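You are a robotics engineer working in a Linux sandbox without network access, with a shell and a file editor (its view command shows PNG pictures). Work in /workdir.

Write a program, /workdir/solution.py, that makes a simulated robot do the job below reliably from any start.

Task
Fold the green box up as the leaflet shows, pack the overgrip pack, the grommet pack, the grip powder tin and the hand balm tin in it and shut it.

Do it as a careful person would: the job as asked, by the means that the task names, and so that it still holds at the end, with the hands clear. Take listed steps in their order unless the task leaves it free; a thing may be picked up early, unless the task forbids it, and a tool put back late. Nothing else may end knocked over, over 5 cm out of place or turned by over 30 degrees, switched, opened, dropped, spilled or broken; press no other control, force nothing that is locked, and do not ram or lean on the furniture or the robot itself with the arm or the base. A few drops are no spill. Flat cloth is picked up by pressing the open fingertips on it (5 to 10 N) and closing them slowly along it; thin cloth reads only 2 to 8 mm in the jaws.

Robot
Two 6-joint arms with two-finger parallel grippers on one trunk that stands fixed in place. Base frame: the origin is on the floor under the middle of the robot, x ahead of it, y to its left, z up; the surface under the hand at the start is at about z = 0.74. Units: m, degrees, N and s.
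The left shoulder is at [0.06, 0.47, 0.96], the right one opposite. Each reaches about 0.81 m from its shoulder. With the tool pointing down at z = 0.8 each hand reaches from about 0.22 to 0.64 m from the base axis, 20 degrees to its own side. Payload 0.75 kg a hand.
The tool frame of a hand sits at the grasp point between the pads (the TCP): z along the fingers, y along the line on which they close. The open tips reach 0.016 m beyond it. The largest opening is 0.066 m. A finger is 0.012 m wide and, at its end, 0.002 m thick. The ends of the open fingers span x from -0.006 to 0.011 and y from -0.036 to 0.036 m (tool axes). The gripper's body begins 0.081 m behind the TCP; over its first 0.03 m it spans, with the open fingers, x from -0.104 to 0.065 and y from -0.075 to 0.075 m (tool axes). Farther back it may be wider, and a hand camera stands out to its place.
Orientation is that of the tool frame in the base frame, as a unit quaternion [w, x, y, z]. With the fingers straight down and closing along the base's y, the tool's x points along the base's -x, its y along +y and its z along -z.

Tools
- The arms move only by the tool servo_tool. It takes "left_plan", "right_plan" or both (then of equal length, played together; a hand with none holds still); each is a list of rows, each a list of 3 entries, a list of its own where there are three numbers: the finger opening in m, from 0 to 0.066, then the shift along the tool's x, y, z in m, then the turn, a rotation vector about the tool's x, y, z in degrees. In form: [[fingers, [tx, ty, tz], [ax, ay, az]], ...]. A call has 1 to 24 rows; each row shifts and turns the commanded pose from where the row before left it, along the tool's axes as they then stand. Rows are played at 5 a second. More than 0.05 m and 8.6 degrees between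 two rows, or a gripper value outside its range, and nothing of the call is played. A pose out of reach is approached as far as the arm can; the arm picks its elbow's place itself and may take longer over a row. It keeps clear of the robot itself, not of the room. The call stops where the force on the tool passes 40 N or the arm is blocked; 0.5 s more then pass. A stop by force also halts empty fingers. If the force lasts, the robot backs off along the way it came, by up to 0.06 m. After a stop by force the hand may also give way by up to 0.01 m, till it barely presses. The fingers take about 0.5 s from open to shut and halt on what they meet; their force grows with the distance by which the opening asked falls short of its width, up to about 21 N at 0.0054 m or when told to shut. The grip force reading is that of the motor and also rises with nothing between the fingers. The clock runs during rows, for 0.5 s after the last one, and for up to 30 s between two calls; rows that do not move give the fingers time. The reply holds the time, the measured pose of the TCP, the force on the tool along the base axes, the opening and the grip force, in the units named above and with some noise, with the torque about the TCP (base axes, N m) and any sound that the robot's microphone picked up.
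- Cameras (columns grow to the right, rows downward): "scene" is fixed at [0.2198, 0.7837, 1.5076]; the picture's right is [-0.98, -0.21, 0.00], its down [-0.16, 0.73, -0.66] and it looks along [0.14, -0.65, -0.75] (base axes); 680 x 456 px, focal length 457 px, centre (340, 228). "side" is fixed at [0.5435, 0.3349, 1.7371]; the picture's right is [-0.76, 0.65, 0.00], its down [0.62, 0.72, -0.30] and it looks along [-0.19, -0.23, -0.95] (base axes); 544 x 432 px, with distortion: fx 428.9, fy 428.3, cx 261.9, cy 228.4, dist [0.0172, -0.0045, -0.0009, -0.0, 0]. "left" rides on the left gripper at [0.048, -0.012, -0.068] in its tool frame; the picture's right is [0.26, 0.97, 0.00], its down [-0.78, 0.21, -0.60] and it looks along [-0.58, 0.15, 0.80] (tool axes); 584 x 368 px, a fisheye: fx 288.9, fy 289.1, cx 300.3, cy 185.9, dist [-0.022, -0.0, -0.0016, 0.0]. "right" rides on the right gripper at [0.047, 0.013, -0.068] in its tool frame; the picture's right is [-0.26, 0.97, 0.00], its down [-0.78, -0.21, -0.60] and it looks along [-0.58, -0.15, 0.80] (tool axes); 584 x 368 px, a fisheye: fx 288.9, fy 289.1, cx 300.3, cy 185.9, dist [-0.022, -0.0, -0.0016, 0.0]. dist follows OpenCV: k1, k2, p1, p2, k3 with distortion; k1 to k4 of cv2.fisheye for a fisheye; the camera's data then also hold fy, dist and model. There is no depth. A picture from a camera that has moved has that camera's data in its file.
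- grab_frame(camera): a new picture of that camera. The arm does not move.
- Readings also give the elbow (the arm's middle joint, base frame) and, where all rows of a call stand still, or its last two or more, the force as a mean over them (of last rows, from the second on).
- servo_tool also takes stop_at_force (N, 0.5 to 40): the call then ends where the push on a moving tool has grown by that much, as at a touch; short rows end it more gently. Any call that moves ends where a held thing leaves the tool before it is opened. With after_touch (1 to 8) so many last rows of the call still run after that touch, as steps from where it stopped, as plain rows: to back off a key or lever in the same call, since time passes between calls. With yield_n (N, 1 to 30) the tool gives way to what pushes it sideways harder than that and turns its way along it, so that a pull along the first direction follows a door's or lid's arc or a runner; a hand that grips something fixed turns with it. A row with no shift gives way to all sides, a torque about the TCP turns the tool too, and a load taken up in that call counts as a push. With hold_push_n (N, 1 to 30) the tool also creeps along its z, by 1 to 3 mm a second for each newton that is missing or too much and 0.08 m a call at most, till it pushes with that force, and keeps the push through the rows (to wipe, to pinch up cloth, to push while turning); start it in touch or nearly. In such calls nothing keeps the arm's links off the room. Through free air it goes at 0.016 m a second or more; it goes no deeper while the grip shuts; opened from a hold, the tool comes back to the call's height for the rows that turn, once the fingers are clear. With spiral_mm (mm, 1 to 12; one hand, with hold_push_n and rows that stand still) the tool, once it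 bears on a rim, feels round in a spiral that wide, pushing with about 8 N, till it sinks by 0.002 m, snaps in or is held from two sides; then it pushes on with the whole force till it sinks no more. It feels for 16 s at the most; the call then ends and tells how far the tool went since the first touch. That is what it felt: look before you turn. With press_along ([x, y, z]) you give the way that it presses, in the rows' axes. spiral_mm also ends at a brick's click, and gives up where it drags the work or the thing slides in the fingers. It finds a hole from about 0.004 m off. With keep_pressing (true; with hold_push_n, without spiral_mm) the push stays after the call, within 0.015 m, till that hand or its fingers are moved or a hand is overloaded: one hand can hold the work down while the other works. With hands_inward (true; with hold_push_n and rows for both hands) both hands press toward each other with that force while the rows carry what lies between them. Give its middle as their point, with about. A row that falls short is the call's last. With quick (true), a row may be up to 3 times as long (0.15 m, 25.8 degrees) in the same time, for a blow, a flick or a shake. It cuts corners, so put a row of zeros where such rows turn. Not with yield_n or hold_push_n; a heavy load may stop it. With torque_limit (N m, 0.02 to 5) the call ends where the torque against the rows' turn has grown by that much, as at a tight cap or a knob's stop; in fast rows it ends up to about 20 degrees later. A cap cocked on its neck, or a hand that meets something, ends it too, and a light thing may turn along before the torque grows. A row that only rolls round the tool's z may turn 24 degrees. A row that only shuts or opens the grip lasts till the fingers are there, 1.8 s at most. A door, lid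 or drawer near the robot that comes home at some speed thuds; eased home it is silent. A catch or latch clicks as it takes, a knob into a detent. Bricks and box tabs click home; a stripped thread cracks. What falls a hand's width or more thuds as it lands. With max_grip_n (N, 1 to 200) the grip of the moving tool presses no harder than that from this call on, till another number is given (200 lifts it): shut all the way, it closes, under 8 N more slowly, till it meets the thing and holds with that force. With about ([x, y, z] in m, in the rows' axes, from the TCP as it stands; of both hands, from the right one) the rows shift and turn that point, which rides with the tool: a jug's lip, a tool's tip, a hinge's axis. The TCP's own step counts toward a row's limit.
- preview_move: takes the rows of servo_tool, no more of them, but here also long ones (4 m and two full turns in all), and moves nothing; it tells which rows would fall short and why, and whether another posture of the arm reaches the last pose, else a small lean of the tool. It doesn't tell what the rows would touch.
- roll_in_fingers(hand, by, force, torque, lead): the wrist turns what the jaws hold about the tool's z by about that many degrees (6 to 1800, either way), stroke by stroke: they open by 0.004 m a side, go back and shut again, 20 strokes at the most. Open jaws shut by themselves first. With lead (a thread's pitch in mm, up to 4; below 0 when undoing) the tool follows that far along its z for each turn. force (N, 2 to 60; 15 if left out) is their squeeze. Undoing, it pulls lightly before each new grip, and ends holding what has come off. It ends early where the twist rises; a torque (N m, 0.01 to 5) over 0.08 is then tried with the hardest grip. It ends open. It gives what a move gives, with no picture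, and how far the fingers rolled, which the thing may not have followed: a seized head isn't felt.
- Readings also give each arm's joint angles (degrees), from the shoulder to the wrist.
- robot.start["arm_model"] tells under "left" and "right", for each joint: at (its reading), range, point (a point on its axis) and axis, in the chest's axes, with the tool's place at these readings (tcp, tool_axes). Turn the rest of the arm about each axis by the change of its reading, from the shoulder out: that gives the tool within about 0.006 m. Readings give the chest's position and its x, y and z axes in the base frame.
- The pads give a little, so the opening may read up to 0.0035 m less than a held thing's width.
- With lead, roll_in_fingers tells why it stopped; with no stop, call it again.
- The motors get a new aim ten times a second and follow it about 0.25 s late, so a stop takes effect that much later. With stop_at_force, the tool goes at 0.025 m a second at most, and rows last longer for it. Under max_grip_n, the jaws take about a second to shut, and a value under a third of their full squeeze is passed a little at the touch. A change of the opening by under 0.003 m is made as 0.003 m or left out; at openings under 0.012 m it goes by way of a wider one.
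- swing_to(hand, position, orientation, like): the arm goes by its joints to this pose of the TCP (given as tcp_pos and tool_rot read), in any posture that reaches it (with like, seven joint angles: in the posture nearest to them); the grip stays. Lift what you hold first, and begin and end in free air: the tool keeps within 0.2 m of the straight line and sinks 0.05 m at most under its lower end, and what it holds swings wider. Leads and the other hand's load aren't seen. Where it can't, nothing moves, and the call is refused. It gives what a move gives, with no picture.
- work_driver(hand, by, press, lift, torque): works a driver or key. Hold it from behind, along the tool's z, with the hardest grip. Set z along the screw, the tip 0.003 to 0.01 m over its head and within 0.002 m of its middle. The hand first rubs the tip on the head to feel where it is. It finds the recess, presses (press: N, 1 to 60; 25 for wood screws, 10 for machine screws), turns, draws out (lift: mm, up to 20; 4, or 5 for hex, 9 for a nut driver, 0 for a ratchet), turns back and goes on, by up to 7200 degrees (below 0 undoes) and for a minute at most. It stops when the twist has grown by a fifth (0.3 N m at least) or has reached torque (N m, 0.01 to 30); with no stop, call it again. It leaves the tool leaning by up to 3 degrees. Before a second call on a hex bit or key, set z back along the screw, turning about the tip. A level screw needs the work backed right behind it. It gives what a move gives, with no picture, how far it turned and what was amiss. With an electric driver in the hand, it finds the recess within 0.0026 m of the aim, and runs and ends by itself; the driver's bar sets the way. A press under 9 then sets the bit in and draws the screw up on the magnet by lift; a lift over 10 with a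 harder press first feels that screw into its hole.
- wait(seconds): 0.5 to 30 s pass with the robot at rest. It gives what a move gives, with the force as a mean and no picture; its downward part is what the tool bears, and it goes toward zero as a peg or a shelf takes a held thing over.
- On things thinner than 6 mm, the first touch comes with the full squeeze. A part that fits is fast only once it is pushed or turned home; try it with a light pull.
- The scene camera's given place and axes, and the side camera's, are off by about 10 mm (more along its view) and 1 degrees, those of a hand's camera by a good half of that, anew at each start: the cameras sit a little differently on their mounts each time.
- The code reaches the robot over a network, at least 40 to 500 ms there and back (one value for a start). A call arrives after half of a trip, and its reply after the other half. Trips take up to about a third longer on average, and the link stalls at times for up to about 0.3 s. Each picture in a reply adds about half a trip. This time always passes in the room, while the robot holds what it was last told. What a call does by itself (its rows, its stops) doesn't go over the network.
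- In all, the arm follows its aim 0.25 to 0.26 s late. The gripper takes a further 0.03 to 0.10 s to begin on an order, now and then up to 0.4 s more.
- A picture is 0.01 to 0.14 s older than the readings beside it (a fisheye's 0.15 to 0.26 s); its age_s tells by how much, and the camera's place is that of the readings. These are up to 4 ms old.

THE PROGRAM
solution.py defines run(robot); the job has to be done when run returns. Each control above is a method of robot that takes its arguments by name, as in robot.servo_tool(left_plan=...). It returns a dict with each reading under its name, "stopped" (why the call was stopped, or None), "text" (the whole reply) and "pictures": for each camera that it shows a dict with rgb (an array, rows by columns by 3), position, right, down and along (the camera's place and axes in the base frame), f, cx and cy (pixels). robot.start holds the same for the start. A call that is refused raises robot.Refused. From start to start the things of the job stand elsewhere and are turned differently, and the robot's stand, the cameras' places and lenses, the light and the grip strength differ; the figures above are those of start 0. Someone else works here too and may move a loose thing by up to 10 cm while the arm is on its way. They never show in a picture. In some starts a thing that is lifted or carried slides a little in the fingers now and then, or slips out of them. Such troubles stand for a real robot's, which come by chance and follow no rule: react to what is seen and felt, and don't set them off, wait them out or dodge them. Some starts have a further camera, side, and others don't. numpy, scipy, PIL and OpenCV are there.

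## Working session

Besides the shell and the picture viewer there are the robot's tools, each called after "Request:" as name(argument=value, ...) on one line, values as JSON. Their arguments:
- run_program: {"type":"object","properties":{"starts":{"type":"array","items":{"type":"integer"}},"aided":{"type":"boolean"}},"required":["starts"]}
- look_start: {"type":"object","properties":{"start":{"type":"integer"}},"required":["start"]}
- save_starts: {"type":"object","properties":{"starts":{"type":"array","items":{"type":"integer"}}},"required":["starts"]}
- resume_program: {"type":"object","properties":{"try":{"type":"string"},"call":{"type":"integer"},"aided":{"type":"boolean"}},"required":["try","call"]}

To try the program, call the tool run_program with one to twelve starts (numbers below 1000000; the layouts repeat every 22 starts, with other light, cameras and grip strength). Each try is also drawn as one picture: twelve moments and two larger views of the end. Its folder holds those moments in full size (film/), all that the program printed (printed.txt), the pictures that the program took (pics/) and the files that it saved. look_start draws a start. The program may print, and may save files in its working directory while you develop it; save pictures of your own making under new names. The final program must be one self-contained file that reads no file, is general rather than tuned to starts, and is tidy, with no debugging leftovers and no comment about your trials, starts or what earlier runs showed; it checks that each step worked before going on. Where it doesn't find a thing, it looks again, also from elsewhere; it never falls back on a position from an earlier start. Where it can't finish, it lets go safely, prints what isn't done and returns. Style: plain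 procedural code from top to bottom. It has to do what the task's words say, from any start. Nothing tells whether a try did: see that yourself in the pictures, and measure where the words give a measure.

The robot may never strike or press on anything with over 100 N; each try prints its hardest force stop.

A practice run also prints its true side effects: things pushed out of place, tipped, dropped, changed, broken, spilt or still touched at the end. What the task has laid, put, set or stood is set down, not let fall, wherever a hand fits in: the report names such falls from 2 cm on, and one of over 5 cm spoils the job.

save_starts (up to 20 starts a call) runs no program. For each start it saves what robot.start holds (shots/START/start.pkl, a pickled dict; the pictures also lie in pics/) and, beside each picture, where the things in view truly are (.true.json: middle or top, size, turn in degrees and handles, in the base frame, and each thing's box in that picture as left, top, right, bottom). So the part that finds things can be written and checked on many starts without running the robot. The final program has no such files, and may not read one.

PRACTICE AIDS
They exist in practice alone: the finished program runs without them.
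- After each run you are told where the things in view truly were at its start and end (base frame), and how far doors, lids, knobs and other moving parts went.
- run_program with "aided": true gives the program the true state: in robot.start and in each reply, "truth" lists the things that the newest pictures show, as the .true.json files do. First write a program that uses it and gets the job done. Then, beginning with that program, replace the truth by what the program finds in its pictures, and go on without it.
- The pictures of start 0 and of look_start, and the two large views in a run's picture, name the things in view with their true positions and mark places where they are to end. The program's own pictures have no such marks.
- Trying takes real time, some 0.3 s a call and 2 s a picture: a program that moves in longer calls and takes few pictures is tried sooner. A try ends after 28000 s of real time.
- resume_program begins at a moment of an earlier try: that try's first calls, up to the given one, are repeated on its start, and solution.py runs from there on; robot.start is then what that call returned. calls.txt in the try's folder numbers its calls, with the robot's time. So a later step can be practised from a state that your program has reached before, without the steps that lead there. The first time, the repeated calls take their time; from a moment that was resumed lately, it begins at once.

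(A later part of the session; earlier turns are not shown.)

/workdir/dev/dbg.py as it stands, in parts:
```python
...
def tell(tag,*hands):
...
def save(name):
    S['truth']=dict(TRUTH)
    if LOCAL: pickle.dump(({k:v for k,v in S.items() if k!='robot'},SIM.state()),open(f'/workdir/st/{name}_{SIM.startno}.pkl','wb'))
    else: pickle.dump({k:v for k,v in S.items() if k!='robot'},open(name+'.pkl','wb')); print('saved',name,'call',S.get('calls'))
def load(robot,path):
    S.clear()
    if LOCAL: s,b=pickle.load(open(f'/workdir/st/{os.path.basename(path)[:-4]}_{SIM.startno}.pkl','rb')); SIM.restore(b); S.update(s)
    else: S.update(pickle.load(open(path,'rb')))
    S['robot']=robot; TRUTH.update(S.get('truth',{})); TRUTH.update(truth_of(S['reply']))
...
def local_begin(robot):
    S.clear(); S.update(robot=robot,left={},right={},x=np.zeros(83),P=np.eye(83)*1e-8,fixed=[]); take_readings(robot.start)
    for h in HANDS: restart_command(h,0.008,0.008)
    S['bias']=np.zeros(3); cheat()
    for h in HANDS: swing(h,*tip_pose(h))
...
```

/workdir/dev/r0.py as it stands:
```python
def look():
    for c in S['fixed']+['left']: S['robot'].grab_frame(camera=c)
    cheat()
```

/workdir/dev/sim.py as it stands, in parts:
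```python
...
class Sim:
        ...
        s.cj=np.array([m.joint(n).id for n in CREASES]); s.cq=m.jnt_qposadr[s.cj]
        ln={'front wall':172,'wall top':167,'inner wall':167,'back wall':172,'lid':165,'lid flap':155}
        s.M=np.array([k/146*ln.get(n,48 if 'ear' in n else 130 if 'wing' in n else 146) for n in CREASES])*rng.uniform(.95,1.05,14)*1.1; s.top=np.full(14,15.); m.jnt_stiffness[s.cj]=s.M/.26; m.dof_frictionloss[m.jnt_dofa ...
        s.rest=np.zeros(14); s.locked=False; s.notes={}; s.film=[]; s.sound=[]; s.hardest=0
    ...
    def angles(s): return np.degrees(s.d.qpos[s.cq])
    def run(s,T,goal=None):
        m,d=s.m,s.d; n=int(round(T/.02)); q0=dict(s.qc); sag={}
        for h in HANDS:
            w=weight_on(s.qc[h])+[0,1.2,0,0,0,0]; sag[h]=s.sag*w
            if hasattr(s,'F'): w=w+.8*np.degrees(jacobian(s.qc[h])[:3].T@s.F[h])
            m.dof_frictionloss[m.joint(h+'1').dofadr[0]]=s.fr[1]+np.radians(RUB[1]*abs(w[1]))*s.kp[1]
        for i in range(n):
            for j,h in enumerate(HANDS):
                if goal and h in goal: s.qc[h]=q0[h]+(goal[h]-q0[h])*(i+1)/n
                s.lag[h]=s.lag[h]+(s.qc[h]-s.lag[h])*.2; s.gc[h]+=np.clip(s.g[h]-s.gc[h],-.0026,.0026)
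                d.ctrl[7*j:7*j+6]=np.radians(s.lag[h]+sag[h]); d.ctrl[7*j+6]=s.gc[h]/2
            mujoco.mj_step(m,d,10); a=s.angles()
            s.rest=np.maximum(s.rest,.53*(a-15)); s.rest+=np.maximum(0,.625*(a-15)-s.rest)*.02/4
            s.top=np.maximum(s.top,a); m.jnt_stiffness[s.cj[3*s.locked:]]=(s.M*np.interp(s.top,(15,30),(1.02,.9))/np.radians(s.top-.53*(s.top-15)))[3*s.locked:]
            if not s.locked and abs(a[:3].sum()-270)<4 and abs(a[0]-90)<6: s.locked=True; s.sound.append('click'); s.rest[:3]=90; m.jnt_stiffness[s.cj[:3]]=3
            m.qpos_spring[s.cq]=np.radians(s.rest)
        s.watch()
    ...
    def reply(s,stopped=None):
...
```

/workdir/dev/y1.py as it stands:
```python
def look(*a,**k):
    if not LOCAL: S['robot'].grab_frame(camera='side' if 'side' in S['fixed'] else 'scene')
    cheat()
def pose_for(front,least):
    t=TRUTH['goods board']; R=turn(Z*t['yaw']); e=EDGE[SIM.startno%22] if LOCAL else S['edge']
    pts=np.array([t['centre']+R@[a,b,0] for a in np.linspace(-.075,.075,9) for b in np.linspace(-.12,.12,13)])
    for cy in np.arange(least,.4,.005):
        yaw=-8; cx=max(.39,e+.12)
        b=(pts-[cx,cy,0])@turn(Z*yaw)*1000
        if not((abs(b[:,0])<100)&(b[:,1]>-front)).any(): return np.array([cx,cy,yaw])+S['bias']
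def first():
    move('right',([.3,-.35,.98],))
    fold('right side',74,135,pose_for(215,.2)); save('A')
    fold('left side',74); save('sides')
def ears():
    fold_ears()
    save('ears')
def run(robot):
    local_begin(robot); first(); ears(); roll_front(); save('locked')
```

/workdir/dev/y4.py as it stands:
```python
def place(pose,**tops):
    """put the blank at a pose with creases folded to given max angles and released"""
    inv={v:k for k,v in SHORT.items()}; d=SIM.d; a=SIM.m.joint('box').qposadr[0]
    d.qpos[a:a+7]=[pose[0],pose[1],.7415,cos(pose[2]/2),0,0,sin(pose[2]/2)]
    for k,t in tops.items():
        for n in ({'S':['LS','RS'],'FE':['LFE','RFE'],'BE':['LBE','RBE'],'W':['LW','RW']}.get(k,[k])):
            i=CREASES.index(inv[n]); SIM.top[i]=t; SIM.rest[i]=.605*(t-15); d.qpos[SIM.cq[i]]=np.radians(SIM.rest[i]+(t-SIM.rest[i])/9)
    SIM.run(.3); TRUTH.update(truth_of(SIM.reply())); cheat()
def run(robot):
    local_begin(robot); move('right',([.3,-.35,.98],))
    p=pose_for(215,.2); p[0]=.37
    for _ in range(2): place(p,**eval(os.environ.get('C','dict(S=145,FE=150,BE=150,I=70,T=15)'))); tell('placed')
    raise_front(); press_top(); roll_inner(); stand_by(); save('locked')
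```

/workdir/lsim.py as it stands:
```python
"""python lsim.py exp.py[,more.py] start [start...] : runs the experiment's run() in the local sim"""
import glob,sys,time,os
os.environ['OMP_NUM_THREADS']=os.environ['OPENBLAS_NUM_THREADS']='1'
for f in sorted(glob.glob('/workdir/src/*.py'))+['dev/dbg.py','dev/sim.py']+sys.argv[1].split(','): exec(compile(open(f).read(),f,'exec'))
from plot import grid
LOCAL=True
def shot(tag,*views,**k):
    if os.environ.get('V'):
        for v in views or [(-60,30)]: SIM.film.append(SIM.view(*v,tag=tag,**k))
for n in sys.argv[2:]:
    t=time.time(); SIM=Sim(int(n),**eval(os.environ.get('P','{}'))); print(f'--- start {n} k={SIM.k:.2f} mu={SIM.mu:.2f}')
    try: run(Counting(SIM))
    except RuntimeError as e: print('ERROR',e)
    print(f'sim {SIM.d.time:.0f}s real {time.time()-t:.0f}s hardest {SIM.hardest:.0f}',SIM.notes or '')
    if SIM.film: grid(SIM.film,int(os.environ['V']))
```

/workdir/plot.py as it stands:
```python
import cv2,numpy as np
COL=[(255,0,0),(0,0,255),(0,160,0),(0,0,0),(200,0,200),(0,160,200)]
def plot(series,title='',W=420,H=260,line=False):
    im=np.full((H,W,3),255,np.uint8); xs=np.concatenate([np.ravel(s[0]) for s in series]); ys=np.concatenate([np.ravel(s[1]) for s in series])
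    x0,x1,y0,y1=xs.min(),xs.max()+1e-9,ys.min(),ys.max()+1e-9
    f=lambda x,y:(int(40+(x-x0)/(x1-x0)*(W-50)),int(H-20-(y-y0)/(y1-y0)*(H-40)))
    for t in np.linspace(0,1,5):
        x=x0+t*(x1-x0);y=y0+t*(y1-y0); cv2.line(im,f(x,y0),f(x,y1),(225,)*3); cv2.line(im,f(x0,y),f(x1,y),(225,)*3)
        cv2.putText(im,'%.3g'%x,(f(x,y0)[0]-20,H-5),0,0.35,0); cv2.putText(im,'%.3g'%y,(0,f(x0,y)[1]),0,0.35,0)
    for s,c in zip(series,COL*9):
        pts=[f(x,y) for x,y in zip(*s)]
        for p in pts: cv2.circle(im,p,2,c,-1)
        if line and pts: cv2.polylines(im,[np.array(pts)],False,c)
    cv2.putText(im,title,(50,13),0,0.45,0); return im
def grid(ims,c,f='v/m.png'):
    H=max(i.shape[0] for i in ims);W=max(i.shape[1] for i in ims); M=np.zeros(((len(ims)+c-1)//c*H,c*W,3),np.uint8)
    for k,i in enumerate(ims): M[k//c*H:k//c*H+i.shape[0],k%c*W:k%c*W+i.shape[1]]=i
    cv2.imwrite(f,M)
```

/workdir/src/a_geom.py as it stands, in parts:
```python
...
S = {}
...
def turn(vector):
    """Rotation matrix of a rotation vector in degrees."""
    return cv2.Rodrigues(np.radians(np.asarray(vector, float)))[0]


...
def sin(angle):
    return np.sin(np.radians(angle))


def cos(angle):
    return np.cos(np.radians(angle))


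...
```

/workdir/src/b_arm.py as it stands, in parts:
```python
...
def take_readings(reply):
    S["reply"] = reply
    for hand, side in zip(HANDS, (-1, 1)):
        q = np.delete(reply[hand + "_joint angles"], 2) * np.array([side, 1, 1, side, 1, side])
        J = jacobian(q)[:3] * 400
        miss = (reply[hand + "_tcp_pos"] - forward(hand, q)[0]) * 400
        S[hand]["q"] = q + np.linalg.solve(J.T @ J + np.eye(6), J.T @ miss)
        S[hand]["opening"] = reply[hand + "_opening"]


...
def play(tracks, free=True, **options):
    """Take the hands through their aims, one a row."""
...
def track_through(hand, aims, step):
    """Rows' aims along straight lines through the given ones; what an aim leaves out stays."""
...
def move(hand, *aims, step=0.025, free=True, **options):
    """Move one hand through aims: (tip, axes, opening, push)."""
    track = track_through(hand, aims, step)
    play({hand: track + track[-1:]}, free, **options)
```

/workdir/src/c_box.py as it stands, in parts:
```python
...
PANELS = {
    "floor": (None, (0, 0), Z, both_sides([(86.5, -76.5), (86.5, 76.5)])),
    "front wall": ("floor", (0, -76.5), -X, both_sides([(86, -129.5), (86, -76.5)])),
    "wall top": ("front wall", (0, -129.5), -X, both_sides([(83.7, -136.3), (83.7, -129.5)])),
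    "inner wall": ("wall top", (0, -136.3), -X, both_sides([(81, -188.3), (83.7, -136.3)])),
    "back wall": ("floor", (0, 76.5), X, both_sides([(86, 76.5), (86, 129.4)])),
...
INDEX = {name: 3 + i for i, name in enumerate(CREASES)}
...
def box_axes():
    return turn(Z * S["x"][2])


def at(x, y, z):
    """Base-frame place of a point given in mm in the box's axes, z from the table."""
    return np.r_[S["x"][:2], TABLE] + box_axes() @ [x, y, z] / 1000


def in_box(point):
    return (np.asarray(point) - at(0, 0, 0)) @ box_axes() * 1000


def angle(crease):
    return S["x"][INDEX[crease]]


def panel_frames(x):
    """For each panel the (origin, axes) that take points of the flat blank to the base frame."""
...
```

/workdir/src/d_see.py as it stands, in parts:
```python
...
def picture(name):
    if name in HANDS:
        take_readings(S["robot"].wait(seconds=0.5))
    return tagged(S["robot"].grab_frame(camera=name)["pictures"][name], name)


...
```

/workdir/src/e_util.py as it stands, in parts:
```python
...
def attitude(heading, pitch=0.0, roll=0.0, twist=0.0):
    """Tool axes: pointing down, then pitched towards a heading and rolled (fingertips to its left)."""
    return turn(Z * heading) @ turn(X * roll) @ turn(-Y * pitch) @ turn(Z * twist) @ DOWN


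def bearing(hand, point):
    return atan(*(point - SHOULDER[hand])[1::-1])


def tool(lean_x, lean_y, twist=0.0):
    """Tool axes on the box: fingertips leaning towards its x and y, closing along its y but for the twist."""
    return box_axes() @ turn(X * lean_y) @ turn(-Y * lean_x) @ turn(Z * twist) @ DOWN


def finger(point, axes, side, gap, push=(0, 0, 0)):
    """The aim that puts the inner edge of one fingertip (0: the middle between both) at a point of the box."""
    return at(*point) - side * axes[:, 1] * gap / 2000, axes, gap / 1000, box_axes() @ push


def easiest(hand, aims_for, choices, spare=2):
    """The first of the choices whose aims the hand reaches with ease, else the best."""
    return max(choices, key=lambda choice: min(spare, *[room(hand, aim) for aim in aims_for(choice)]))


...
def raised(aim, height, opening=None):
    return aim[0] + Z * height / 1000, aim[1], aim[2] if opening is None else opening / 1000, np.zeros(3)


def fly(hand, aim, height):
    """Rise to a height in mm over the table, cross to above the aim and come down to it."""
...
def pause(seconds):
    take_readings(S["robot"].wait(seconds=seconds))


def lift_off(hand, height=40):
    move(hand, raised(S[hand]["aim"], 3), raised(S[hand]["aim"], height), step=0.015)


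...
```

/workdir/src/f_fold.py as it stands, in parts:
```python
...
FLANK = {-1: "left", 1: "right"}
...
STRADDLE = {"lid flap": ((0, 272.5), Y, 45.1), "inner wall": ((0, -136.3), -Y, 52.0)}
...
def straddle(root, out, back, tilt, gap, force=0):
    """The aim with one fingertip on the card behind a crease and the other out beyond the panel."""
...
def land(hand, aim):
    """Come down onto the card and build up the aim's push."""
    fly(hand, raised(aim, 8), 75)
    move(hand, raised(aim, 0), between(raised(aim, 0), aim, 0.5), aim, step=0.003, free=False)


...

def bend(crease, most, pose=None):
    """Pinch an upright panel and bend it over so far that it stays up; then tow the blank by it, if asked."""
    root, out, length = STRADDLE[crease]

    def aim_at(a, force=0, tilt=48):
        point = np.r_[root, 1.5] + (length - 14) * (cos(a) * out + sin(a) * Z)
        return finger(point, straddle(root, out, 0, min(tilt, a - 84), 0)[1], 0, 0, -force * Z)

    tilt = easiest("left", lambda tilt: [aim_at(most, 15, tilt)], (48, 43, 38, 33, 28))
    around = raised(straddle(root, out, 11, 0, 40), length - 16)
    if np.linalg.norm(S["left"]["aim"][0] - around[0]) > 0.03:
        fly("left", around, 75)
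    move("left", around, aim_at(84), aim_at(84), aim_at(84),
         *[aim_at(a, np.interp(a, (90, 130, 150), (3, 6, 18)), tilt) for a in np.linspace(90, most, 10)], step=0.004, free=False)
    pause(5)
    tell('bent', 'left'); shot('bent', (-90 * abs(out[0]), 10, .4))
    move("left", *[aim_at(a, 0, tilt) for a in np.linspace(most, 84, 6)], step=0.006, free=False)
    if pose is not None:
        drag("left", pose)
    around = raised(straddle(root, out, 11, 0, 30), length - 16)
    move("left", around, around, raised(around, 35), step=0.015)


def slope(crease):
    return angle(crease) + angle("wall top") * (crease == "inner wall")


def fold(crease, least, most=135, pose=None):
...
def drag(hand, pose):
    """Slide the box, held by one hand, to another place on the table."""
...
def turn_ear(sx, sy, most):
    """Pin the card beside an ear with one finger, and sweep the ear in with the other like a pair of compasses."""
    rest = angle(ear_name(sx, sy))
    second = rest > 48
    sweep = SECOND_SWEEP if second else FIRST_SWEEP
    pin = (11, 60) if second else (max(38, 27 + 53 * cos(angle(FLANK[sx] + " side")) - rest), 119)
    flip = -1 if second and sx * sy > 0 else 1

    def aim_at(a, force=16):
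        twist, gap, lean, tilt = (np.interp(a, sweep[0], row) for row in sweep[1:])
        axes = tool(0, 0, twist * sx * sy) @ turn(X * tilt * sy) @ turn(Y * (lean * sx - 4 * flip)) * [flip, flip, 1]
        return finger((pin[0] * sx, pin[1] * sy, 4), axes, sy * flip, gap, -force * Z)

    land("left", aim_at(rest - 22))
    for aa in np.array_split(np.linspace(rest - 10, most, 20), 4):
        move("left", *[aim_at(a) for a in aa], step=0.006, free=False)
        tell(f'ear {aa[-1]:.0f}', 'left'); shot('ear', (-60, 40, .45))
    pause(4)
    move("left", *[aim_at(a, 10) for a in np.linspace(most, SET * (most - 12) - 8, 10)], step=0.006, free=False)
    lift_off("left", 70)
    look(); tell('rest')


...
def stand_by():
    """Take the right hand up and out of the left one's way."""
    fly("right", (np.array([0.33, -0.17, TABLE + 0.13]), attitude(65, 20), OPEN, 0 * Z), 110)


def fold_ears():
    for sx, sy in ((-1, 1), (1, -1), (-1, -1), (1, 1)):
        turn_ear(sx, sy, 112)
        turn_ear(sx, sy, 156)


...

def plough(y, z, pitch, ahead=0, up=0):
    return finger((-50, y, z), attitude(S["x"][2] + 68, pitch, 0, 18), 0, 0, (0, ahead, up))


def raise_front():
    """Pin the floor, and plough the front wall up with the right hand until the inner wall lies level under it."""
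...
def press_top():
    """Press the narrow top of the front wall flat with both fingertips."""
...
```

View /workdir/runs/041_start0/film.png

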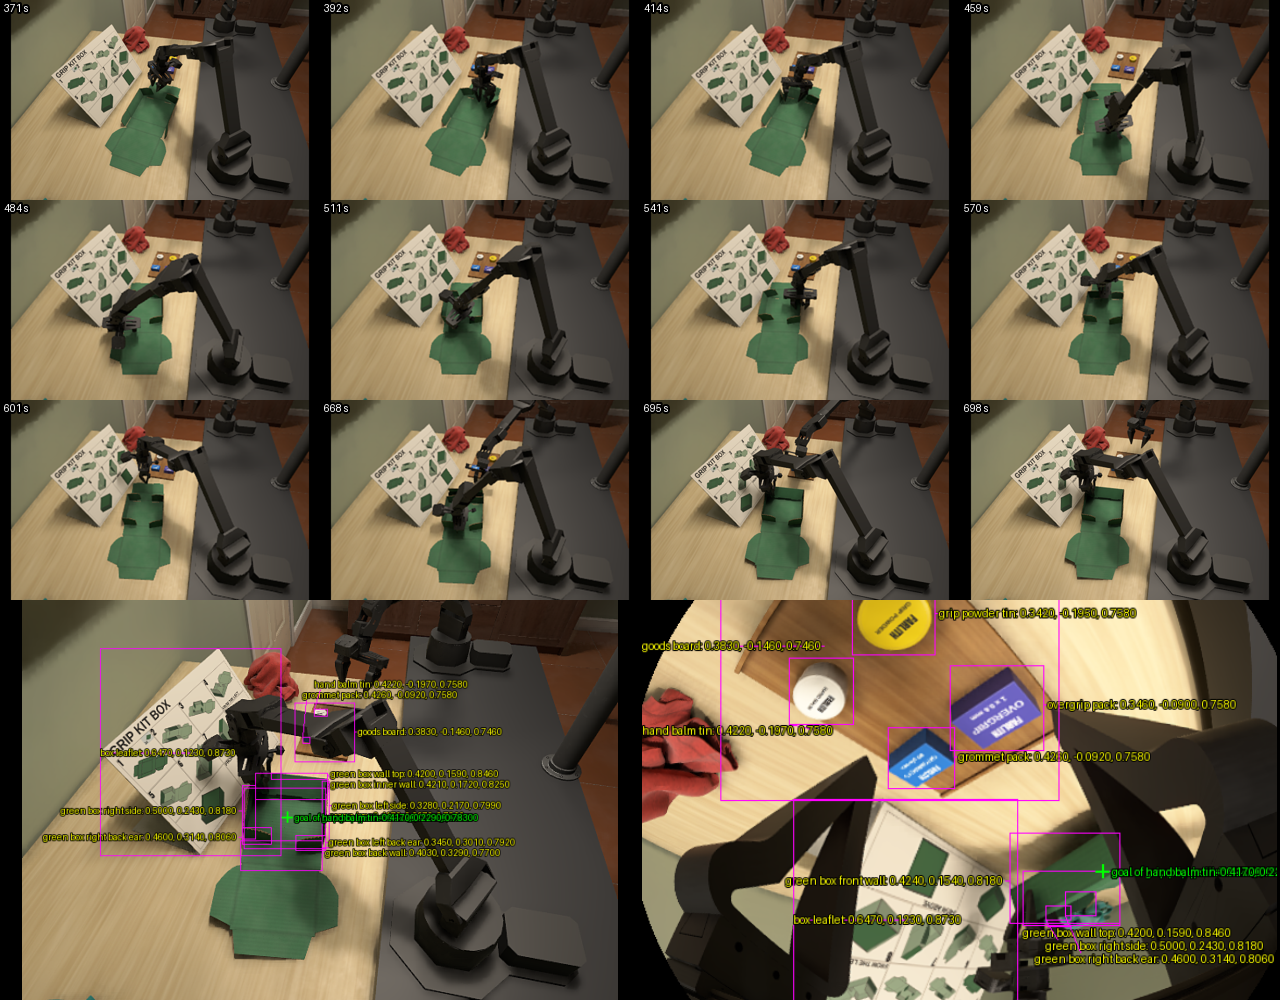

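```bash
cd /workdir; cat > dev/z1.py <<'E'
def roll_and_press():
    def roller(y, z, gap, force=0):
        return finger((52, y, z), tool(-8, 0), 1, gap, -force * Z)
    def presser(h, y, z, force=0):
        return finger((-45, y, z), attitude(S["x"][2] + h, 45, 0, -90), 0, 0, -force * Z)
    lift_off("left", 75)
    move("left", roller(-20, 80, 45), roller(-52, 75, 45))
    move("left", roller(-52, 54, 45, 4), step=0.006, free=False)
    tell('both', 'left'); shot('both', (-30, 30, .5))
    h = easiest("right", lambda h: [presser(h, -70, 58, 30), presser(h, -70, 80)], range(20, 80, 5), 6)
    print('h', h)
    move("right", plough(-55, 78, 45), presser(h, -90, 90))
    for a in ((-52, 46, 34, 6), (-55, 36, 24, 6), (-61, 28, 16, 6), (-66, 20, 11, 6), (-68, 12, 8, 6)):
        move("left", roller(*a), step=0.003, free=False)
    tell(f'{a}', 'left'); shot('roll', (180, 10, .3))
    move("right", presser(h, -70, 75), presser(h, -70, 66), step=0.008)
    tell('over', 'right')
    if not LOCAL: picture('right'); picture('left')
    for f in (5, 10, 15, 20, 25, 30, 35):
        move("right", presser(h, -70, 59, f), free=False)
        tell(f'press {f}', 'right', 'left'); shot('press', (180, 10, .3))
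        print(S['reply']['text'][-150:] if 'click' in S['reply']['text'] else '', end='')
    if not LOCAL: picture('right'); picture('left')
    shot('press', (-30, 30, .5))
    move("right", presser(h, -70, 66), presser(h, -100, 100), free=False)
    tell('released')
    move("left", roller(-45, 14, 56), roller(-45, 14, 56), roller(-45, 75, 56), step=0.015)
    look(); tell('rolled')
E
cat > dev/z1l.py <<'E'
def run(robot):
    local_begin(robot); move('right',([.3,-.35,.98],))
    SIM.M[1]*=1.0; SIM.M[2]*=.73; SIM.M[0]*=1.4
    for _ in range(2): place([.41,.24,9],**eval(os.environ.get('C','dict(S=145,FE=150,BE=150,I=70,T=15)'))); tell('placed')
    raise_front(); SIM.film.clear(); roll_and_press()
E
V=4 python lsim.py dev/y1.py,dev/y4.py,dev/z1.py,dev/z1l.py 0 | tail -22
```

```text
[23] (-174, 14, 35, 1, 0): T=3 I=44 |r miss 1,-0,1 g-2/16 |floor/L1:23 floor/L-1:4 I/R1:2  
[25] (-152, 29, 37, 3, 1.5): F=7 T=8 I=62 |r miss 1,1,3 g-2/16 |floor/L1:23 floor/L-1:4 I/R1:3  
[26] (-138, 43, 38, 3, 1.5): F=15 T=10 I=66 |r miss 1,-3,-1 g-2/16 |floor/L1:23 floor/L-1:5 I/R1:4  
[28] (-122, 58, 40, 3, 1): F=0 T=-0 I=46 |r miss -2,4,4 g-2/16 |floor/L1:25 floor/L-1:6  
[30] (-100, 73, 42, 3, 0):  |r miss -3,4,2 g-2/16 |floor/L1:24 floor/L-1:5  
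[32] (-78, 78, 45, 3, -1):  |r miss -4,4,-1 g-2/16 |floor/L1:23 floor/L-1:5  
[34] (-60, 74, 45, 3, -2):  |r miss -5,2,-3 g-2/16 |floor/L1:23 floor/L-1:5  
[35] (-51, 61, 45, 2, -5):  |r miss -5,1,-10 g-2/16 |floor/L1:23 floor/L-1:5  
[42] both:  |l miss -2,1,-3 g45/0 |  
h 50
[55] (-68, 12, 8, 6): y=243 |l miss -2,2,-5 g7/0 |  
[57] over:  |r miss 1,-1,-1 g-2/16 |  
[58] press 5: LS=88 |r miss -1,-2,-7 g-2/15 |l miss -2,2,-5 g7/0 |LFE/R-1:3  
[60] press 10: LS=91 LFE=88 RFE=91 x=405 |r miss -1,-2,-10 g-2/15 |l miss -2,2,-5 g7/0 |LFE/R-1:6 floor/LFE:1 floor/LBE:2 F/LFE:1  
[61] press 15:  |r miss -1,-2,-10 g-2/14 |l miss -2,2,-5 g7/0 |LFE/R-1:13 floor/LFE:2 floor/LBE:2 F/LFE:2  
[62] press 20:  |r miss -1,-3,-10 g-3/13 |l miss -2,2,-5 g7/0 |LFE/R-1:16 floor/LFE:3 floor/LBE:2 F/LFE:2  
[63] press 25:  |r miss -0,-3,-11 g-3/13 |l miss -2,2,-5 g7/0 |LFE/R-1:22 floor/LFE:4 floor/LBE:4 F/LFE:2  
[64] press 30: F=4 RFE=93 tilt=4 |r miss 1,-6,-11 g-3/12 |l miss -2,2,-5 g7/0 |LFE/R-1:27 floor/LFE:4 floor/LBE:4 F/LFE:5  
[66] press 35: F=7 RFE=94 y=241 tilt=6 |r miss 4,-7,-12 g-3/12 |l miss -2,2,-5 g7/0 |L-1/RFE:1 LFE/R-1:30 floor/LFE:4 floor/LBE:4 F/LFE:6  
[67] released: F=0 LS=87 LFE=73 RFE=91 x=403 tilt=0  
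[70] rolled:   
sim 70s real 10s hardest 37 
```

View /workdir/v/m.png

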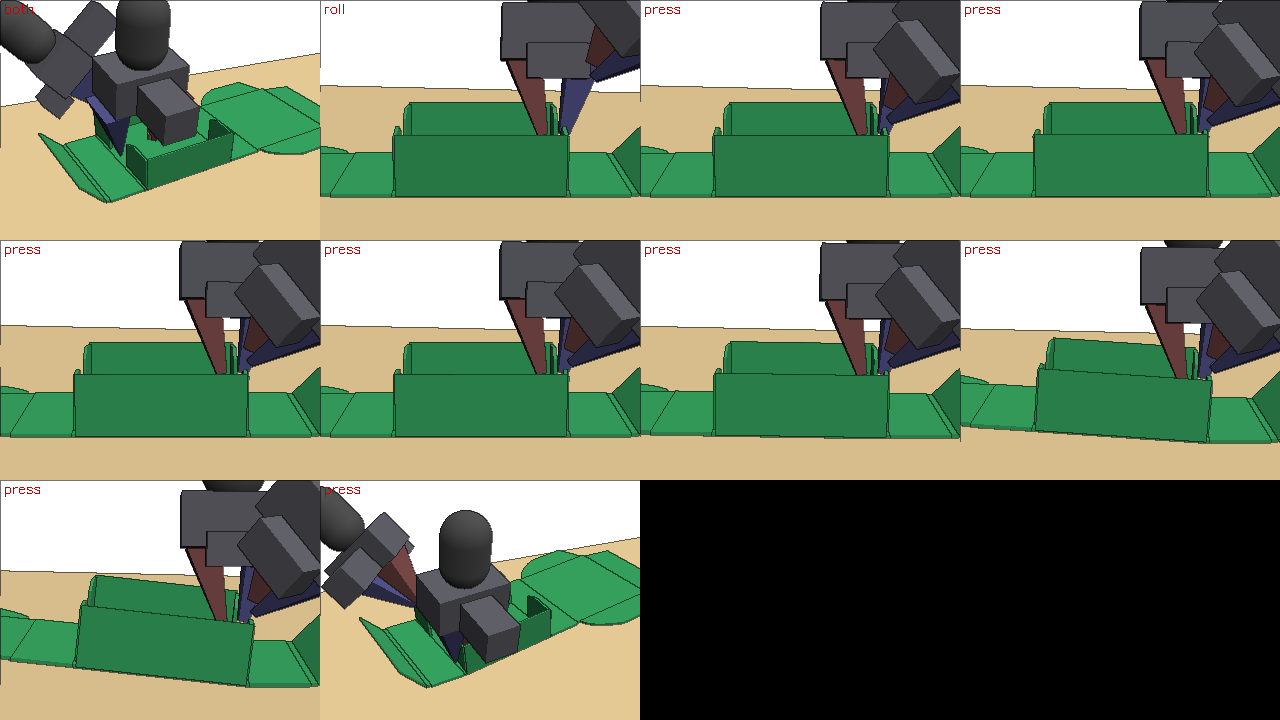

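```bash
cd /workdir; cat > dev/r2.py <<'E'
def run(robot):
    load(robot,'/workdir/runs/041_start0/roof.pkl')
    roll_and_press(); stand_by(); save('locked')
E
./mk dev/y1.py dev/x1.py dev/r0.py dev/z1.py dev/r2.py
```

```text
(no output)
```

Request:
resume_program(try="041_start0", call=349, aided=true)

```text
start 0: the program ran to its end; ended at 705 s after 21 calls; force stops 1, the hardest at 40 N; side effects: kit box front is still touched; kit box roll is still touched; kit box inner is still touched; picture: runs/043_start0/film.png
truly, at the start (base frame, m): green box middle [0.35, 0.233, 0.741], turned -27.0 degrees; overgrip pack middle [0.346, -0.09, 0.758], turned -2.0 degrees; green box inside top [0.35, 0.234, 0.743], turned -27.0 degrees; grommet pack middle [0.426, -0.092, 0.758], turned -2.0 degrees; grip powder tin middle [0.342, -0.195, 0.758], turned -2.0 degrees; hand balm tin middle [0.422, -0.197, 0.758], turned -2.0 degrees; goods board middle [0.383, -0.146, 0.746], turned -2.0 degrees; green box front wall middle [0.303, 0.141, 0.741], turned to -0.0 degrees (shut 90.0, open 0.0); green box wall top middle [0.289, 0.114, 0.741], turned to -0.0 degrees (shut 90.0, open 0.0); green box right front ear middle [0.404, 0.09, 0.741], turned to -0.0 degrees (shut 90.0, open 0.0); green box inner wall middle [0.276, 0.088, 0.741], turned to -0.0 degrees (shut 90.0, open 0.0); green box right side middle [0.451, 0.182, 0.741], turned to -0.0 degrees (shut 90.0, open 0.0); green box left front ear middle [0.202, 0.193, 0.741], turned to -0.0 degrees (shut 90.0, open 0.0); green box left side middle [0.249, 0.284, 0.741], turned to -0.0 degrees (shut 90.0, open 0.0); box leaflet middle [0.64, 0.123, 0.873], turned -102.0 degrees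; green box back wall middle [0.396, 0.325, 0.741], turned to -0.0 degrees (shut 90.0, open 0.0)
truly, at the end (base frame, m): green box middle [0.413, 0.237, 0.742], turned 8.0 degrees; overgrip pack middle [0.346, -0.09, 0.758], turned -2.0 degrees; green box inside top [0.413, 0.239, 0.744], turned 8.0 degrees; grommet pack middle [0.426, -0.092, 0.758], turned -2.0 degrees; grip powder tin middle [0.342, -0.195, 0.758], turned -2.0 degrees; hand balm tin middle [0.422, -0.197, 0.758], turned -2.0 degrees; green box left front ear middle [0.367, 0.156, 0.769], turned to 89.6 degrees (shut 90.0, open 0.0); green box wall top middle [0.424, 0.164, 0.795], turned to 80.5 degrees (shut 90.0, open 0.0); green box front wall middle [0.424, 0.161, 0.768], turned to 89.6 degrees (shut 90.0, open 0.0); green box inner wall middle [0.423, 0.168, 0.77], turned to 99.8 degrees (shut 90.0, open 0.0); green box right side middle [0.499, 0.25, 0.769], turned to 88.8 degrees (shut 90.0, open 0.0); green box left side middle [0.327, 0.224, 0.769], turned to 88.8 degrees (shut 90.0, open 0.0); green box right back ear middle [0.459, 0.321, 0.77], turned to 84.2 degrees (shut 90.0, open 0.0); green box left back ear middle [0.343, 0.309, 0.77], turned to 74.7 degrees (shut 90.0, open 0.0); box leaflet middle [0.647, 0.123, 0.873], turned -101.0 degrees; green box back wall middle [0.398, 0.34, 0.743], turned to -0.7 degrees (shut 90.0, open 0.0)
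truly, parts that move: green box front wall turns from 90 (shut) to 0 (open) degrees: -0 at the start, -0 to 90.5 on the way, 89.6 at the end; green box wall top turns from 90 (shut) to 0 (open) degrees: -0 at the start, -0 to 80.5 on the way, 80.5 at the end; green box right front ear turns from 90 (shut) to 0 (open) degrees: -0 at the start, -0 to 91.2 on the way, 89.6 at the end; green box inner wall turns from 90 (shut) to 0 (open) degrees: -0 at the start, -0 to 129.1 on the way, 99.8 at the end; green box right side turns from 90 (shut) to 0 (open) degrees: -0 at the start, -0 to 88.8 on the way, 88.8 at the end; green box left front ear turns from 90 (shut) to 0 (open) degrees: -0 at the start, -0 to 90 on the way, 89.6 at the end; green box left side turns from 90 (shut) to 0 (open) degrees: -0 at the start, -0 to 88.8 on the way, 88.8 at the end; green box back wall turns from 90 (shut) to 0 (open) degrees: -0 at the start, -0.7 to -0 on the way, -0.7 at the end
[678] both: F=80 T=17 I=102 LS=88 RS=86 LFE=89 LBE=75 RFE=88 RBE=84 x=411 y=240 yaw=9 |l miss -3,1,-2 g45/0 F -4,4,7  
h 50
[692] (-68, 12, 8, 6): F=90 T=59 I=120 RS=88 LFE=90 RFE=90 x=414 y=238 |l miss 1,-4,4 g9/6 F -7,6,11  
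[694] over:  |r miss 1,-0,0 g0/17 F -12,-17,5  
[698] press 5: T=61 I=119 |r miss 2,0,2 g0/17 F 3,2,10 |l miss 1,-4,3 g9/5 F -4,3,10  
[700] press 10:  |r miss 2,-0,2 g0/16 F -2,-3,12 |l miss 1,-4,3 g9/5 F -4,4,9  
[701] press 15:  |r miss 2,-1,2 g0/17 F 16,17,13 |l miss 1,-4,3 g9/5 F -4,3,9  
[702] press 20: T=65 I=115 |r miss 2,-1,1 g0/16 F 13,15,17 |l miss 1,-5,2 g9/5 F -3,3,8  
[703] press 25: T=73 I=107 |r miss 2,-2,1 g0/17 F 4,5,21 |l miss 0,-5,2 g9/5 F -3,2,7  
[704] press 30: T=80 I=100 tilt=2 |r miss 1,-2,0 g0/17 F 12,15,26 |l miss 0,-5,1 g9/6 F -6,4,7  ['click, click']
, -0.0, 0.9599]
chest axes: [[1.0, 0.0, 0.0003], [0.0, 1.0, 0.0001], [-0.0003, -0.0001, 1.0]]
heard: click, click
stops so far: 2, the hardest at 40 N[705] STOP:  stopped in row 2 (right hand): the force on the tool passed its limit at 40 N (the readings are from after the stop); the commanded pose is now the measured one 
^^^
  File "solution.py", line 290, in move
    play({hand: track + track[-1:]}, free, **options)
    ~~~~^^^^^^^^^^^^^^^^^^^^^^^^^^^^^^^^^^^^^^^^^^^^^
  File "solution.py", line 267, in play
    raise Setback(stopped)
<run_path>.Setback: stopped in row 2 (right hand): the force on the tool passed its limit at 40 N (the readings are from after the stop); the commanded pose is now the measured one
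```

```bash
cd /workdir
cat runs/043_start0/calls.txt | tail -24 | cut -c1-120; python - <<'E'
import pickle,numpy as np
exec(open('src/a_geom.py').read())
L=pickle.load(open('layouts.pkl','rb'))
EDGE={0:.175,1:.21,2:.25,3:.21,4:.19,5:.215,6:.24,7:.21,8:.19,9:.19,10:.25,11:.19,12:.285,13:.17,14:.175,15:.215,16:.24,17:.24,18:.24,19:.18,20:.195,21:.18}
for i in range(22):
    t=L[i]['goods board']; R=turn(Z*t['yaw']); c=np.array([t['centre']+R@[a,b,0] for a in(-.075,.075) for b in(-.12,.12)])
    it=[L[i][n] for n in('overgrip pack','grommet pack','grip powder tin','hand balm tin')]
    lf=L[i].get('box leaflet'); b=L[i]['green box']
    print(i,'edge',EDGE[i],'box',b['centre'][:2],b['yaw'],'board',t['centre'][:2],t['yaw'],'maxy %.3f'%c[:,1].max(),'R',[round(float(np.hypot(k['centre'][0]-.06,k['centre'][1]+.47)),2) for k in it],'L',[round(float(np.hypot(k['centre'][0]-.06,k['centre'][1]-.47)),2) for k in it],'leaf',lf and (lf['centre'][:2],lf['yaw']))
print([ (n,t.get('centre'),t.get('size')) for n,t in L[0].items() if 'green' not in n])
E
```

```text
347 669.3 s servo_tool
348 671.0 s servo_tool
349 672.5 s servo_tool
350 674.5 s servo_tool
351 676.6 s servo_tool
352 678.3 s servo_tool
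353 683.0 s servo_tool
354 684.7 s servo_tool
355 686.4 s servo_tool
356 688.4 s servo_tool
357 690.4 s servo_tool
358 692.4 s servo_tool
359 694.5 s servo_tool
360 695.6 s wait
361 695.8 s grab_frame
362 697.1 s wait
363 697.3 s grab_frame
364 698.4 s servo_tool
365 699.5 s servo_tool
366 700.6 s servo_tool
367 701.7 s servo_tool
368 702.8 s servo_tool
369 703.8 s servo_tool
370 704.9 s servo_tool
0 edge 0.175 box [0.35, 0.233] -27.0 board [0.383, -0.146] -2.0 maxy -0.023 R [0.48, 0.53, 0.39, 0.45] L [0.63, 0.67, 0.72, 0.76] leaf ([0.64, 0.123], -102.0)
1 edge 0.21 box [0.375, 0.03] 4.0 board [0.415, -0.308] 148.0 maxy -0.166 R [0.37, 0.32, 0.45, 0.41] L [0.92, 0.85, 0.86, 0.79] leaf None
2 edge 0.25 box [0.409, 0.314] 8.0 board [0.38, -0.072] 153.0 maxy 0.069 R [0.47, 0.45, 0.57, 0.55] L [0.69, 0.63, 0.64, 0.57] leaf None
3 edge 0.21 box [0.34, 0.171] -3.0 board [0.417, -0.214] -129.0 maxy -0.080 R [0.49, 0.42, 0.47, 0.39] L [0.81, 0.84, 0.71, 0.74] leaf None
4 edge 0.19 box [0.35, 0.266] 9.0 board [0.344, -0.089] -170.0 maxy 0.042 R [0.47, 0.41, 0.54, 0.48] L [0.69, 0.67, 0.59, 0.57] leaf None
5 edge 0.215 box [0.482, 0.248] 5.0 board [np.float64(0.5289999999999999), np.float64(-0.06375)] -86.0 maxy 0.019 R [0.69, 0.64, 0.61, 0.56] L [0.72, 0.77, 0.65, 0.71] leaf None
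6 edge 0.24 box [0.374, 0.199] 10.0 board [0.375, -0.164] 180.0 maxy -0.044 R [0.43, 0.37, 0.5, 0.45] L [0.77, 0.74, 0.68, 0.65] leaf None
7 edge 0.21 box [0.358, 0.238] -7.0 board [0.386, -0.102] -65.0 maxy 0.017 R [0.56, 0.53, 0.47, 0.43] L [0.63, 0.71, 0.62, 0.7] leaf None
8 edge 0.19 box [0.438, 0.248] -18.0 board [0.369, -0.137] -25.0 maxy 0.003 R [0.5, 0.52, 0.4, 0.42] L [0.62, 0.68, 0.68, 0.74] leaf None
9 edge 0.19 box [0.366, 0.074] 22.0 board [0.336, -0.257] -83.0 maxy -0.168 R [0.42, 0.38, 0.33, 0.29] L [0.76, 0.83, 0.73, 0.81] leaf None
10 edge 0.25 box [0.402, 0.231] 23.0 board [0.488, -0.149] 94.0 maxy -0.066 R [0.47, 0.52, 0.56, 0.6] L [0.76, 0.69, 0.81, 0.75] leaf None
11 edge 0.19 box [0.373, 0.183] 0.0 board [0.442, -0.141] 4.0 maxy -0.016 R [0.51, 0.57, 0.44, 0.51] L [0.65, 0.69, 0.75, 0.78] leaf None
12 edge 0.285 box [0.463, 0.155] 16.0 board [np.float64(0.49750000000000005), np.float64(-0.14425)] -82.0 maxy -0.053 R [0.61, 0.57, 0.52, 0.48] L [0.75, 0.82, 0.69, 0.77] leaf None
13 edge 0.17 box [0.311, 0.163] 20.0 board [0.342, -0.172] -159.0 maxy -0.033 R [0.43, 0.35, 0.47, 0.4] L [0.76, 0.76, 0.65, 0.65] leaf None
14 edge 0.175 box [0.373, 0.14] 31.0 board [0.373, -0.199] -76.0 maxy -0.097 R [0.48, 0.45, 0.39, 0.35] L [0.71, 0.79, 0.69, 0.77] leaf None
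15 edge 0.215 box [0.402, 0.158] 29.0 board [0.362, -0.152] 95.0 maxy -0.067 R [0.37, 0.43, 0.45, 0.5] L [0.71, 0.63, 0.75, 0.67] leaf None
16 edge 0.24 box [0.437, 0.128] 19.0 board [0.406, -0.263] 8.0 maxy -0.134 R [0.39, 0.46, 0.35, 0.42] L [0.75, 0.77, 0.85, 0.87] leaf None
17 edge 0.24 box [0.393, 0.269] 25.0 board [0.407, -0.108] 5.0 maxy 0.018 R [0.51, 0.57, 0.44, 0.5] L [0.61, 0.65, 0.7, 0.74] leaf None
18 edge 0.24 box [0.328, 0.17] -13.0 board [0.485, -0.167] -101.0 maxy -0.070 R [0.59, 0.53, 0.52, 0.46] L [0.78, 0.83, 0.7, 0.76] leaf None
19 edge 0.18 box [0.356, 0.1] 16.0 board [0.335, -0.259] -159.0 maxy -0.120 R [0.37, 0.29, 0.4, 0.33] L [0.83, 0.84, 0.73, 0.73] leaf None
20 edge 0.195 box [0.406, 0.143] 14.0 board [0.329, -0.179] -4.0 maxy -0.054 R [0.42, 0.47, 0.33, 0.39] L [0.64, 0.68, 0.73, 0.77] leaf None
21 edge 0.18 box [0.317, 0.144] -12.0 board [np.float64(0.3915), np.float64(-0.21175000000000002)] -167.0 maxy -0.078 R [0.44, 0.36, 0.48, 0.41] L [0.82, 0.8, 0.72, 0.7] leaf None
[('overgrip pack', [0.346, -0.09, 0.758], [0.056, 0.04, 0.021]), ('grommet pack', [0.426, -0.092, 0.758], [0.047, 0.035, 0.02]), ('grip powder tin', [0.342, -0.195, 0.758], [0.044, 0.044, 0.02]), ('hand balm tin', [0.422, -0.197, 0.758], [0.04, 0.04, 0.02]), ('goods board', [0.383, -0.146, 0.746], [0.15, 0.24, 0.012]), ('box leaflet', [0.64, 0.123, 0.873], [0.42, 0.193, 0.265])]
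```

```bash
cd /workdir; python - <<'E'
import re
s=open('src/f_fold.py').read()
s=s[:s.index('def plough(')]
# bend with press-over
a=s.index('def bend('); b=s.index('def slope(')
s=s[:a]+'''def bend(crease, most, pose=None):
    """Pinch an upright panel and bend it over so far that it stays up; then tow the blank by it, if asked."""
    root, out, length = STRADDLE[crease]

    def aim_at(a, force=0, tilt=48):
        tilt = np.interp(a, (84, 84 + tilt, 136, 156), (0, tilt, tilt, 28))
        axes = straddle(root, out, 0, tilt, 0)[1]
        point = np.r_[root, 1.5] + (length - 14) * (cos(a) * out + sin(a) * Z)
        gap = np.interp(a, (136, 140, 160), (0, 6, 14))
        return finger(point, axes, np.sign(axes[:, 1] @ box_axes() @ out), gap, -force * Z)

    tilt = easiest("left", lambda tilt: [aim_at(136, 10, tilt)], (48, 43, 38, 33, 28))
    around = raised(straddle(root, out, 11, 0, 40), length - 16)
    if np.linalg.norm(S["left"]["aim"][0] - around[0]) > 0.03:
        fly("left", around, 75)
    move("left", around, aim_at(84), aim_at(84), aim_at(84),
         *[aim_at(a, np.interp(a, (90, 120, 136, 145), (3, 6, 8 + (48 - tilt) / 2, 8)), tilt) for a in np.linspace(90, most, 14)], step=0.004, free=False)
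    pause(5)
    tell('bent', 'left'); shot('bent', (-90 * abs(out[0]), 10, .4))
    move("left", *[aim_at(a, 0, tilt) for a in np.linspace(most, 88, 8)], step=0.006, free=False)
    if pose is not None:
        drag("left", pose)
    around = raised(straddle(root, out, 13, 0, 30), length - 16)
    move("left", around, around, raised(around, 35), step=0.015)


'''+s[b:]
s=s.replace('''(max(38, 27 + 53 * cos(angle(FLANK[sx] + " side")) - rest), 119)''','''(39, 119)''')
s=s.replace('''    for sx, sy in ((-1, 1), (1, -1), (-1, -1), (1, 1)):
        turn_ear(sx, sy, 112)
        turn_ear(sx, sy, 156)''','''    for most in (112, 156):
        for sx, sy in ((-1, 1), (1, -1), (-1, -1), (1, 1)):
            turn_ear(sx, sy, most)''')
open('src/f_fold.py','w').write(s)
E
cat > src/g_lock.py <<'E'
# ---------------------------------------------------------------- the front wall

def on_panel(panel, x, reach, *angles):
    """Place, in the box's axes, of a point on a panel's outside when the creases that lead to it stand so."""
    state, name = S["x"].copy(), panel
    for value in angles[::-1]:
        state[INDEX[name]], name = value, PANELS[name][0]
    origin, axes = panel_frames(state)[panel]
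    crease = PANELS[panel][1][1]
    return in_box(origin + axes @ [x, crease + reach * np.sign(crease), -3.5] / 1000)


def prod(point, pitch=58, push=(0, 0, 0)):
    """The aim of the shut right hand that reaches in from the front, one finger above the other."""
    heading = max(S["x"][2] + 58, bearing("right", at(-50, -70, 0)) - 8)
    return finger(point, attitude(heading, pitch, 0, -90), 0, 0, push)


def raise_front():
    """Pin the floor, and plough the front wall up with the right hand until the inner wall lies level under it."""
    def plough(wall, inner, reach, force):
        push = force * np.array([0, sin(wall + inner), cos(wall + inner)])
        return prod(on_panel("inner wall", -50, reach, wall, 9, inner), np.interp(wall, (0, 80), (44, 58)), push)

    land("left", finger((0, 25, 3.5), tool(0, -20), 0, 0, -20 * Z))
    fly("right", prod((-50, -195, 15), 44), 70)
    for a in ((0, 10, 36, 0), (3, 48, 15, 3), (20, 50, 12, 4), (38, 50, 12, 4), (56, 50, 14, 4), (74, 50, 20, 3), (88, 50, 24, 3), (90, 75, 24, 5)):
        move("right", plough(*a), step=0.006, free=False)
        tell(f'{a}', 'right'); shot('pl', (180, 10, .4))


def roll_inner():
    """Roll the inner wall down with the left hand while the right one presses on the fold, until the tabs click."""
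    def roller(y, z, gap, force=0):
        return finger((52, y, z), tool(-8, 0), 1, gap, -force * Z)

    def presser(z, force):
        return prod((-50, -64, z), 58, (0, 3, -force))

    lift_off("left", 75)
    move("left", roller(-20, 80, 45), roller(-52, 75, 45))
    move("left", roller(-52, 56, 45, 3), roller(-52, 50, 36, 4), roller(-52, 46, 26, 5), step=0.006, free=False)
    tell('both', 'left'); shot('both', (-30, 30, .5))
    move("right", prod((-50, -67, 66)), presser(61, 20), step=0.003, free=False)
    tell('pressing', 'right'); shot('roll', (180, 10, .3))
    for a in ((-55, 36, 23, 6), (-61, 28, 16, 6), (-66, 22, 11, 6), (-68, 20, 8, 6)):
        move("left", roller(*a), step=0.003, free=False)
        tell(f'{a}', 'left', 'right'); shot('roll', (180, 10, .3))
    for force in (23, 26, 29, 32, 35):
        if S["clicks"] >= 2:
            break
        play({"right": track_through("right", [presser(57, force)] * 3, 0.003),
              "left": track_through("left", [roller(-68, 36 - 0.8 * force, 8, 6)], 0.001)}, free=False)
        tell(f'press {force}', 'right')
    move("right", prod((-50, -66, 66)), prod((-50, -110, 100)), step=0.01, free=False)
    tell('released')
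    move("left", roller(-73, 20, 0), roller(-73, 20, 0), free=False)
    stand_by()
    drag("left", pose_for(92, 0.08, 0.36))
    move("left", roller(-45, 20, 56), roller(-45, 20, 56), roller(-45, 75, 56), step=0.015)
    look(); tell('rolled')


E
python - <<'E'
s=open('/workdir/src/b_arm.py').read()
s=s.replace('''    S["reply"] = reply
''','''    S["reply"] = reply
    S["clicks"] = S.get("clicks", 0) + "".join(re.findall(r"heard:.*", reply["text"])).count("click")
''')
open('/workdir/src/b_arm.py','w').write(s)
s=open('/workdir/dev/sim.py').read()
s=s.replace("'wall top':167,'inner wall':167,","'wall top':108,'inner wall':80,").replace("rng.uniform(.95,1.05,14)","rng.uniform(.9,1.1,14)")
s=s.replace("abs(a[:3].sum()-270)<4 and abs(a[0]-90)<6: s.locked=True; s.sound.append('click')","abs(a[:3].sum()-270)<2 and abs(a[0]-90)<6 and abs(a[1]-90)<12: s.locked=True; s.sound.append('heard: click, click')")
open('/workdir/dev/sim.py','w').write(s)
s=open('/workdir/dev/y1.py').read()
s=s.replace("def pose_for(front,least):","def pose_for(front,least,cx=.39):").replace("yaw=-8; cx=max(.39,e+.12)","yaw=-8")
open('/workdir/dev/y1.py','w').write(s)
s=open('/workdir/dev/y4.py').read()
s=s.replace("press_top(); ","").replace(" stand_by(); save"," save")
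open('/workdir/dev/y4.py','w').write(s)
E
V=5 python lsim.py dev/y1.py,dev/y4.py 2 0 | cut -c1-210
```

```text
--- start 2 k=0.14 mu=0.41
[8] placed: I=28 LS=70 RS=70 LFE=69 LBE=68 RFE=69 RBE=69 x=369 y=285 yaw=-8  
[8] placed: T=1 I=37 LS=86 RS=86 LFE=89 LBE=89 RFE=89 RBE=89 x=370  
ERROR the right hand does not reach
sim 20s real 4s hardest 20 
--- start 0 k=0.17 mu=0.41
[8] placed: I=28 LS=70 RS=70 LFE=71 LBE=70 RFE=70 RBE=69 x=369 y=199 yaw=-8  
[8] placed: T=1 I=37 LS=86 RS=86 LFE=89 LBE=89 RFE=89 RBE=89  
ERROR the right hand does not reach
sim 15s real 3s hardest 29 
```

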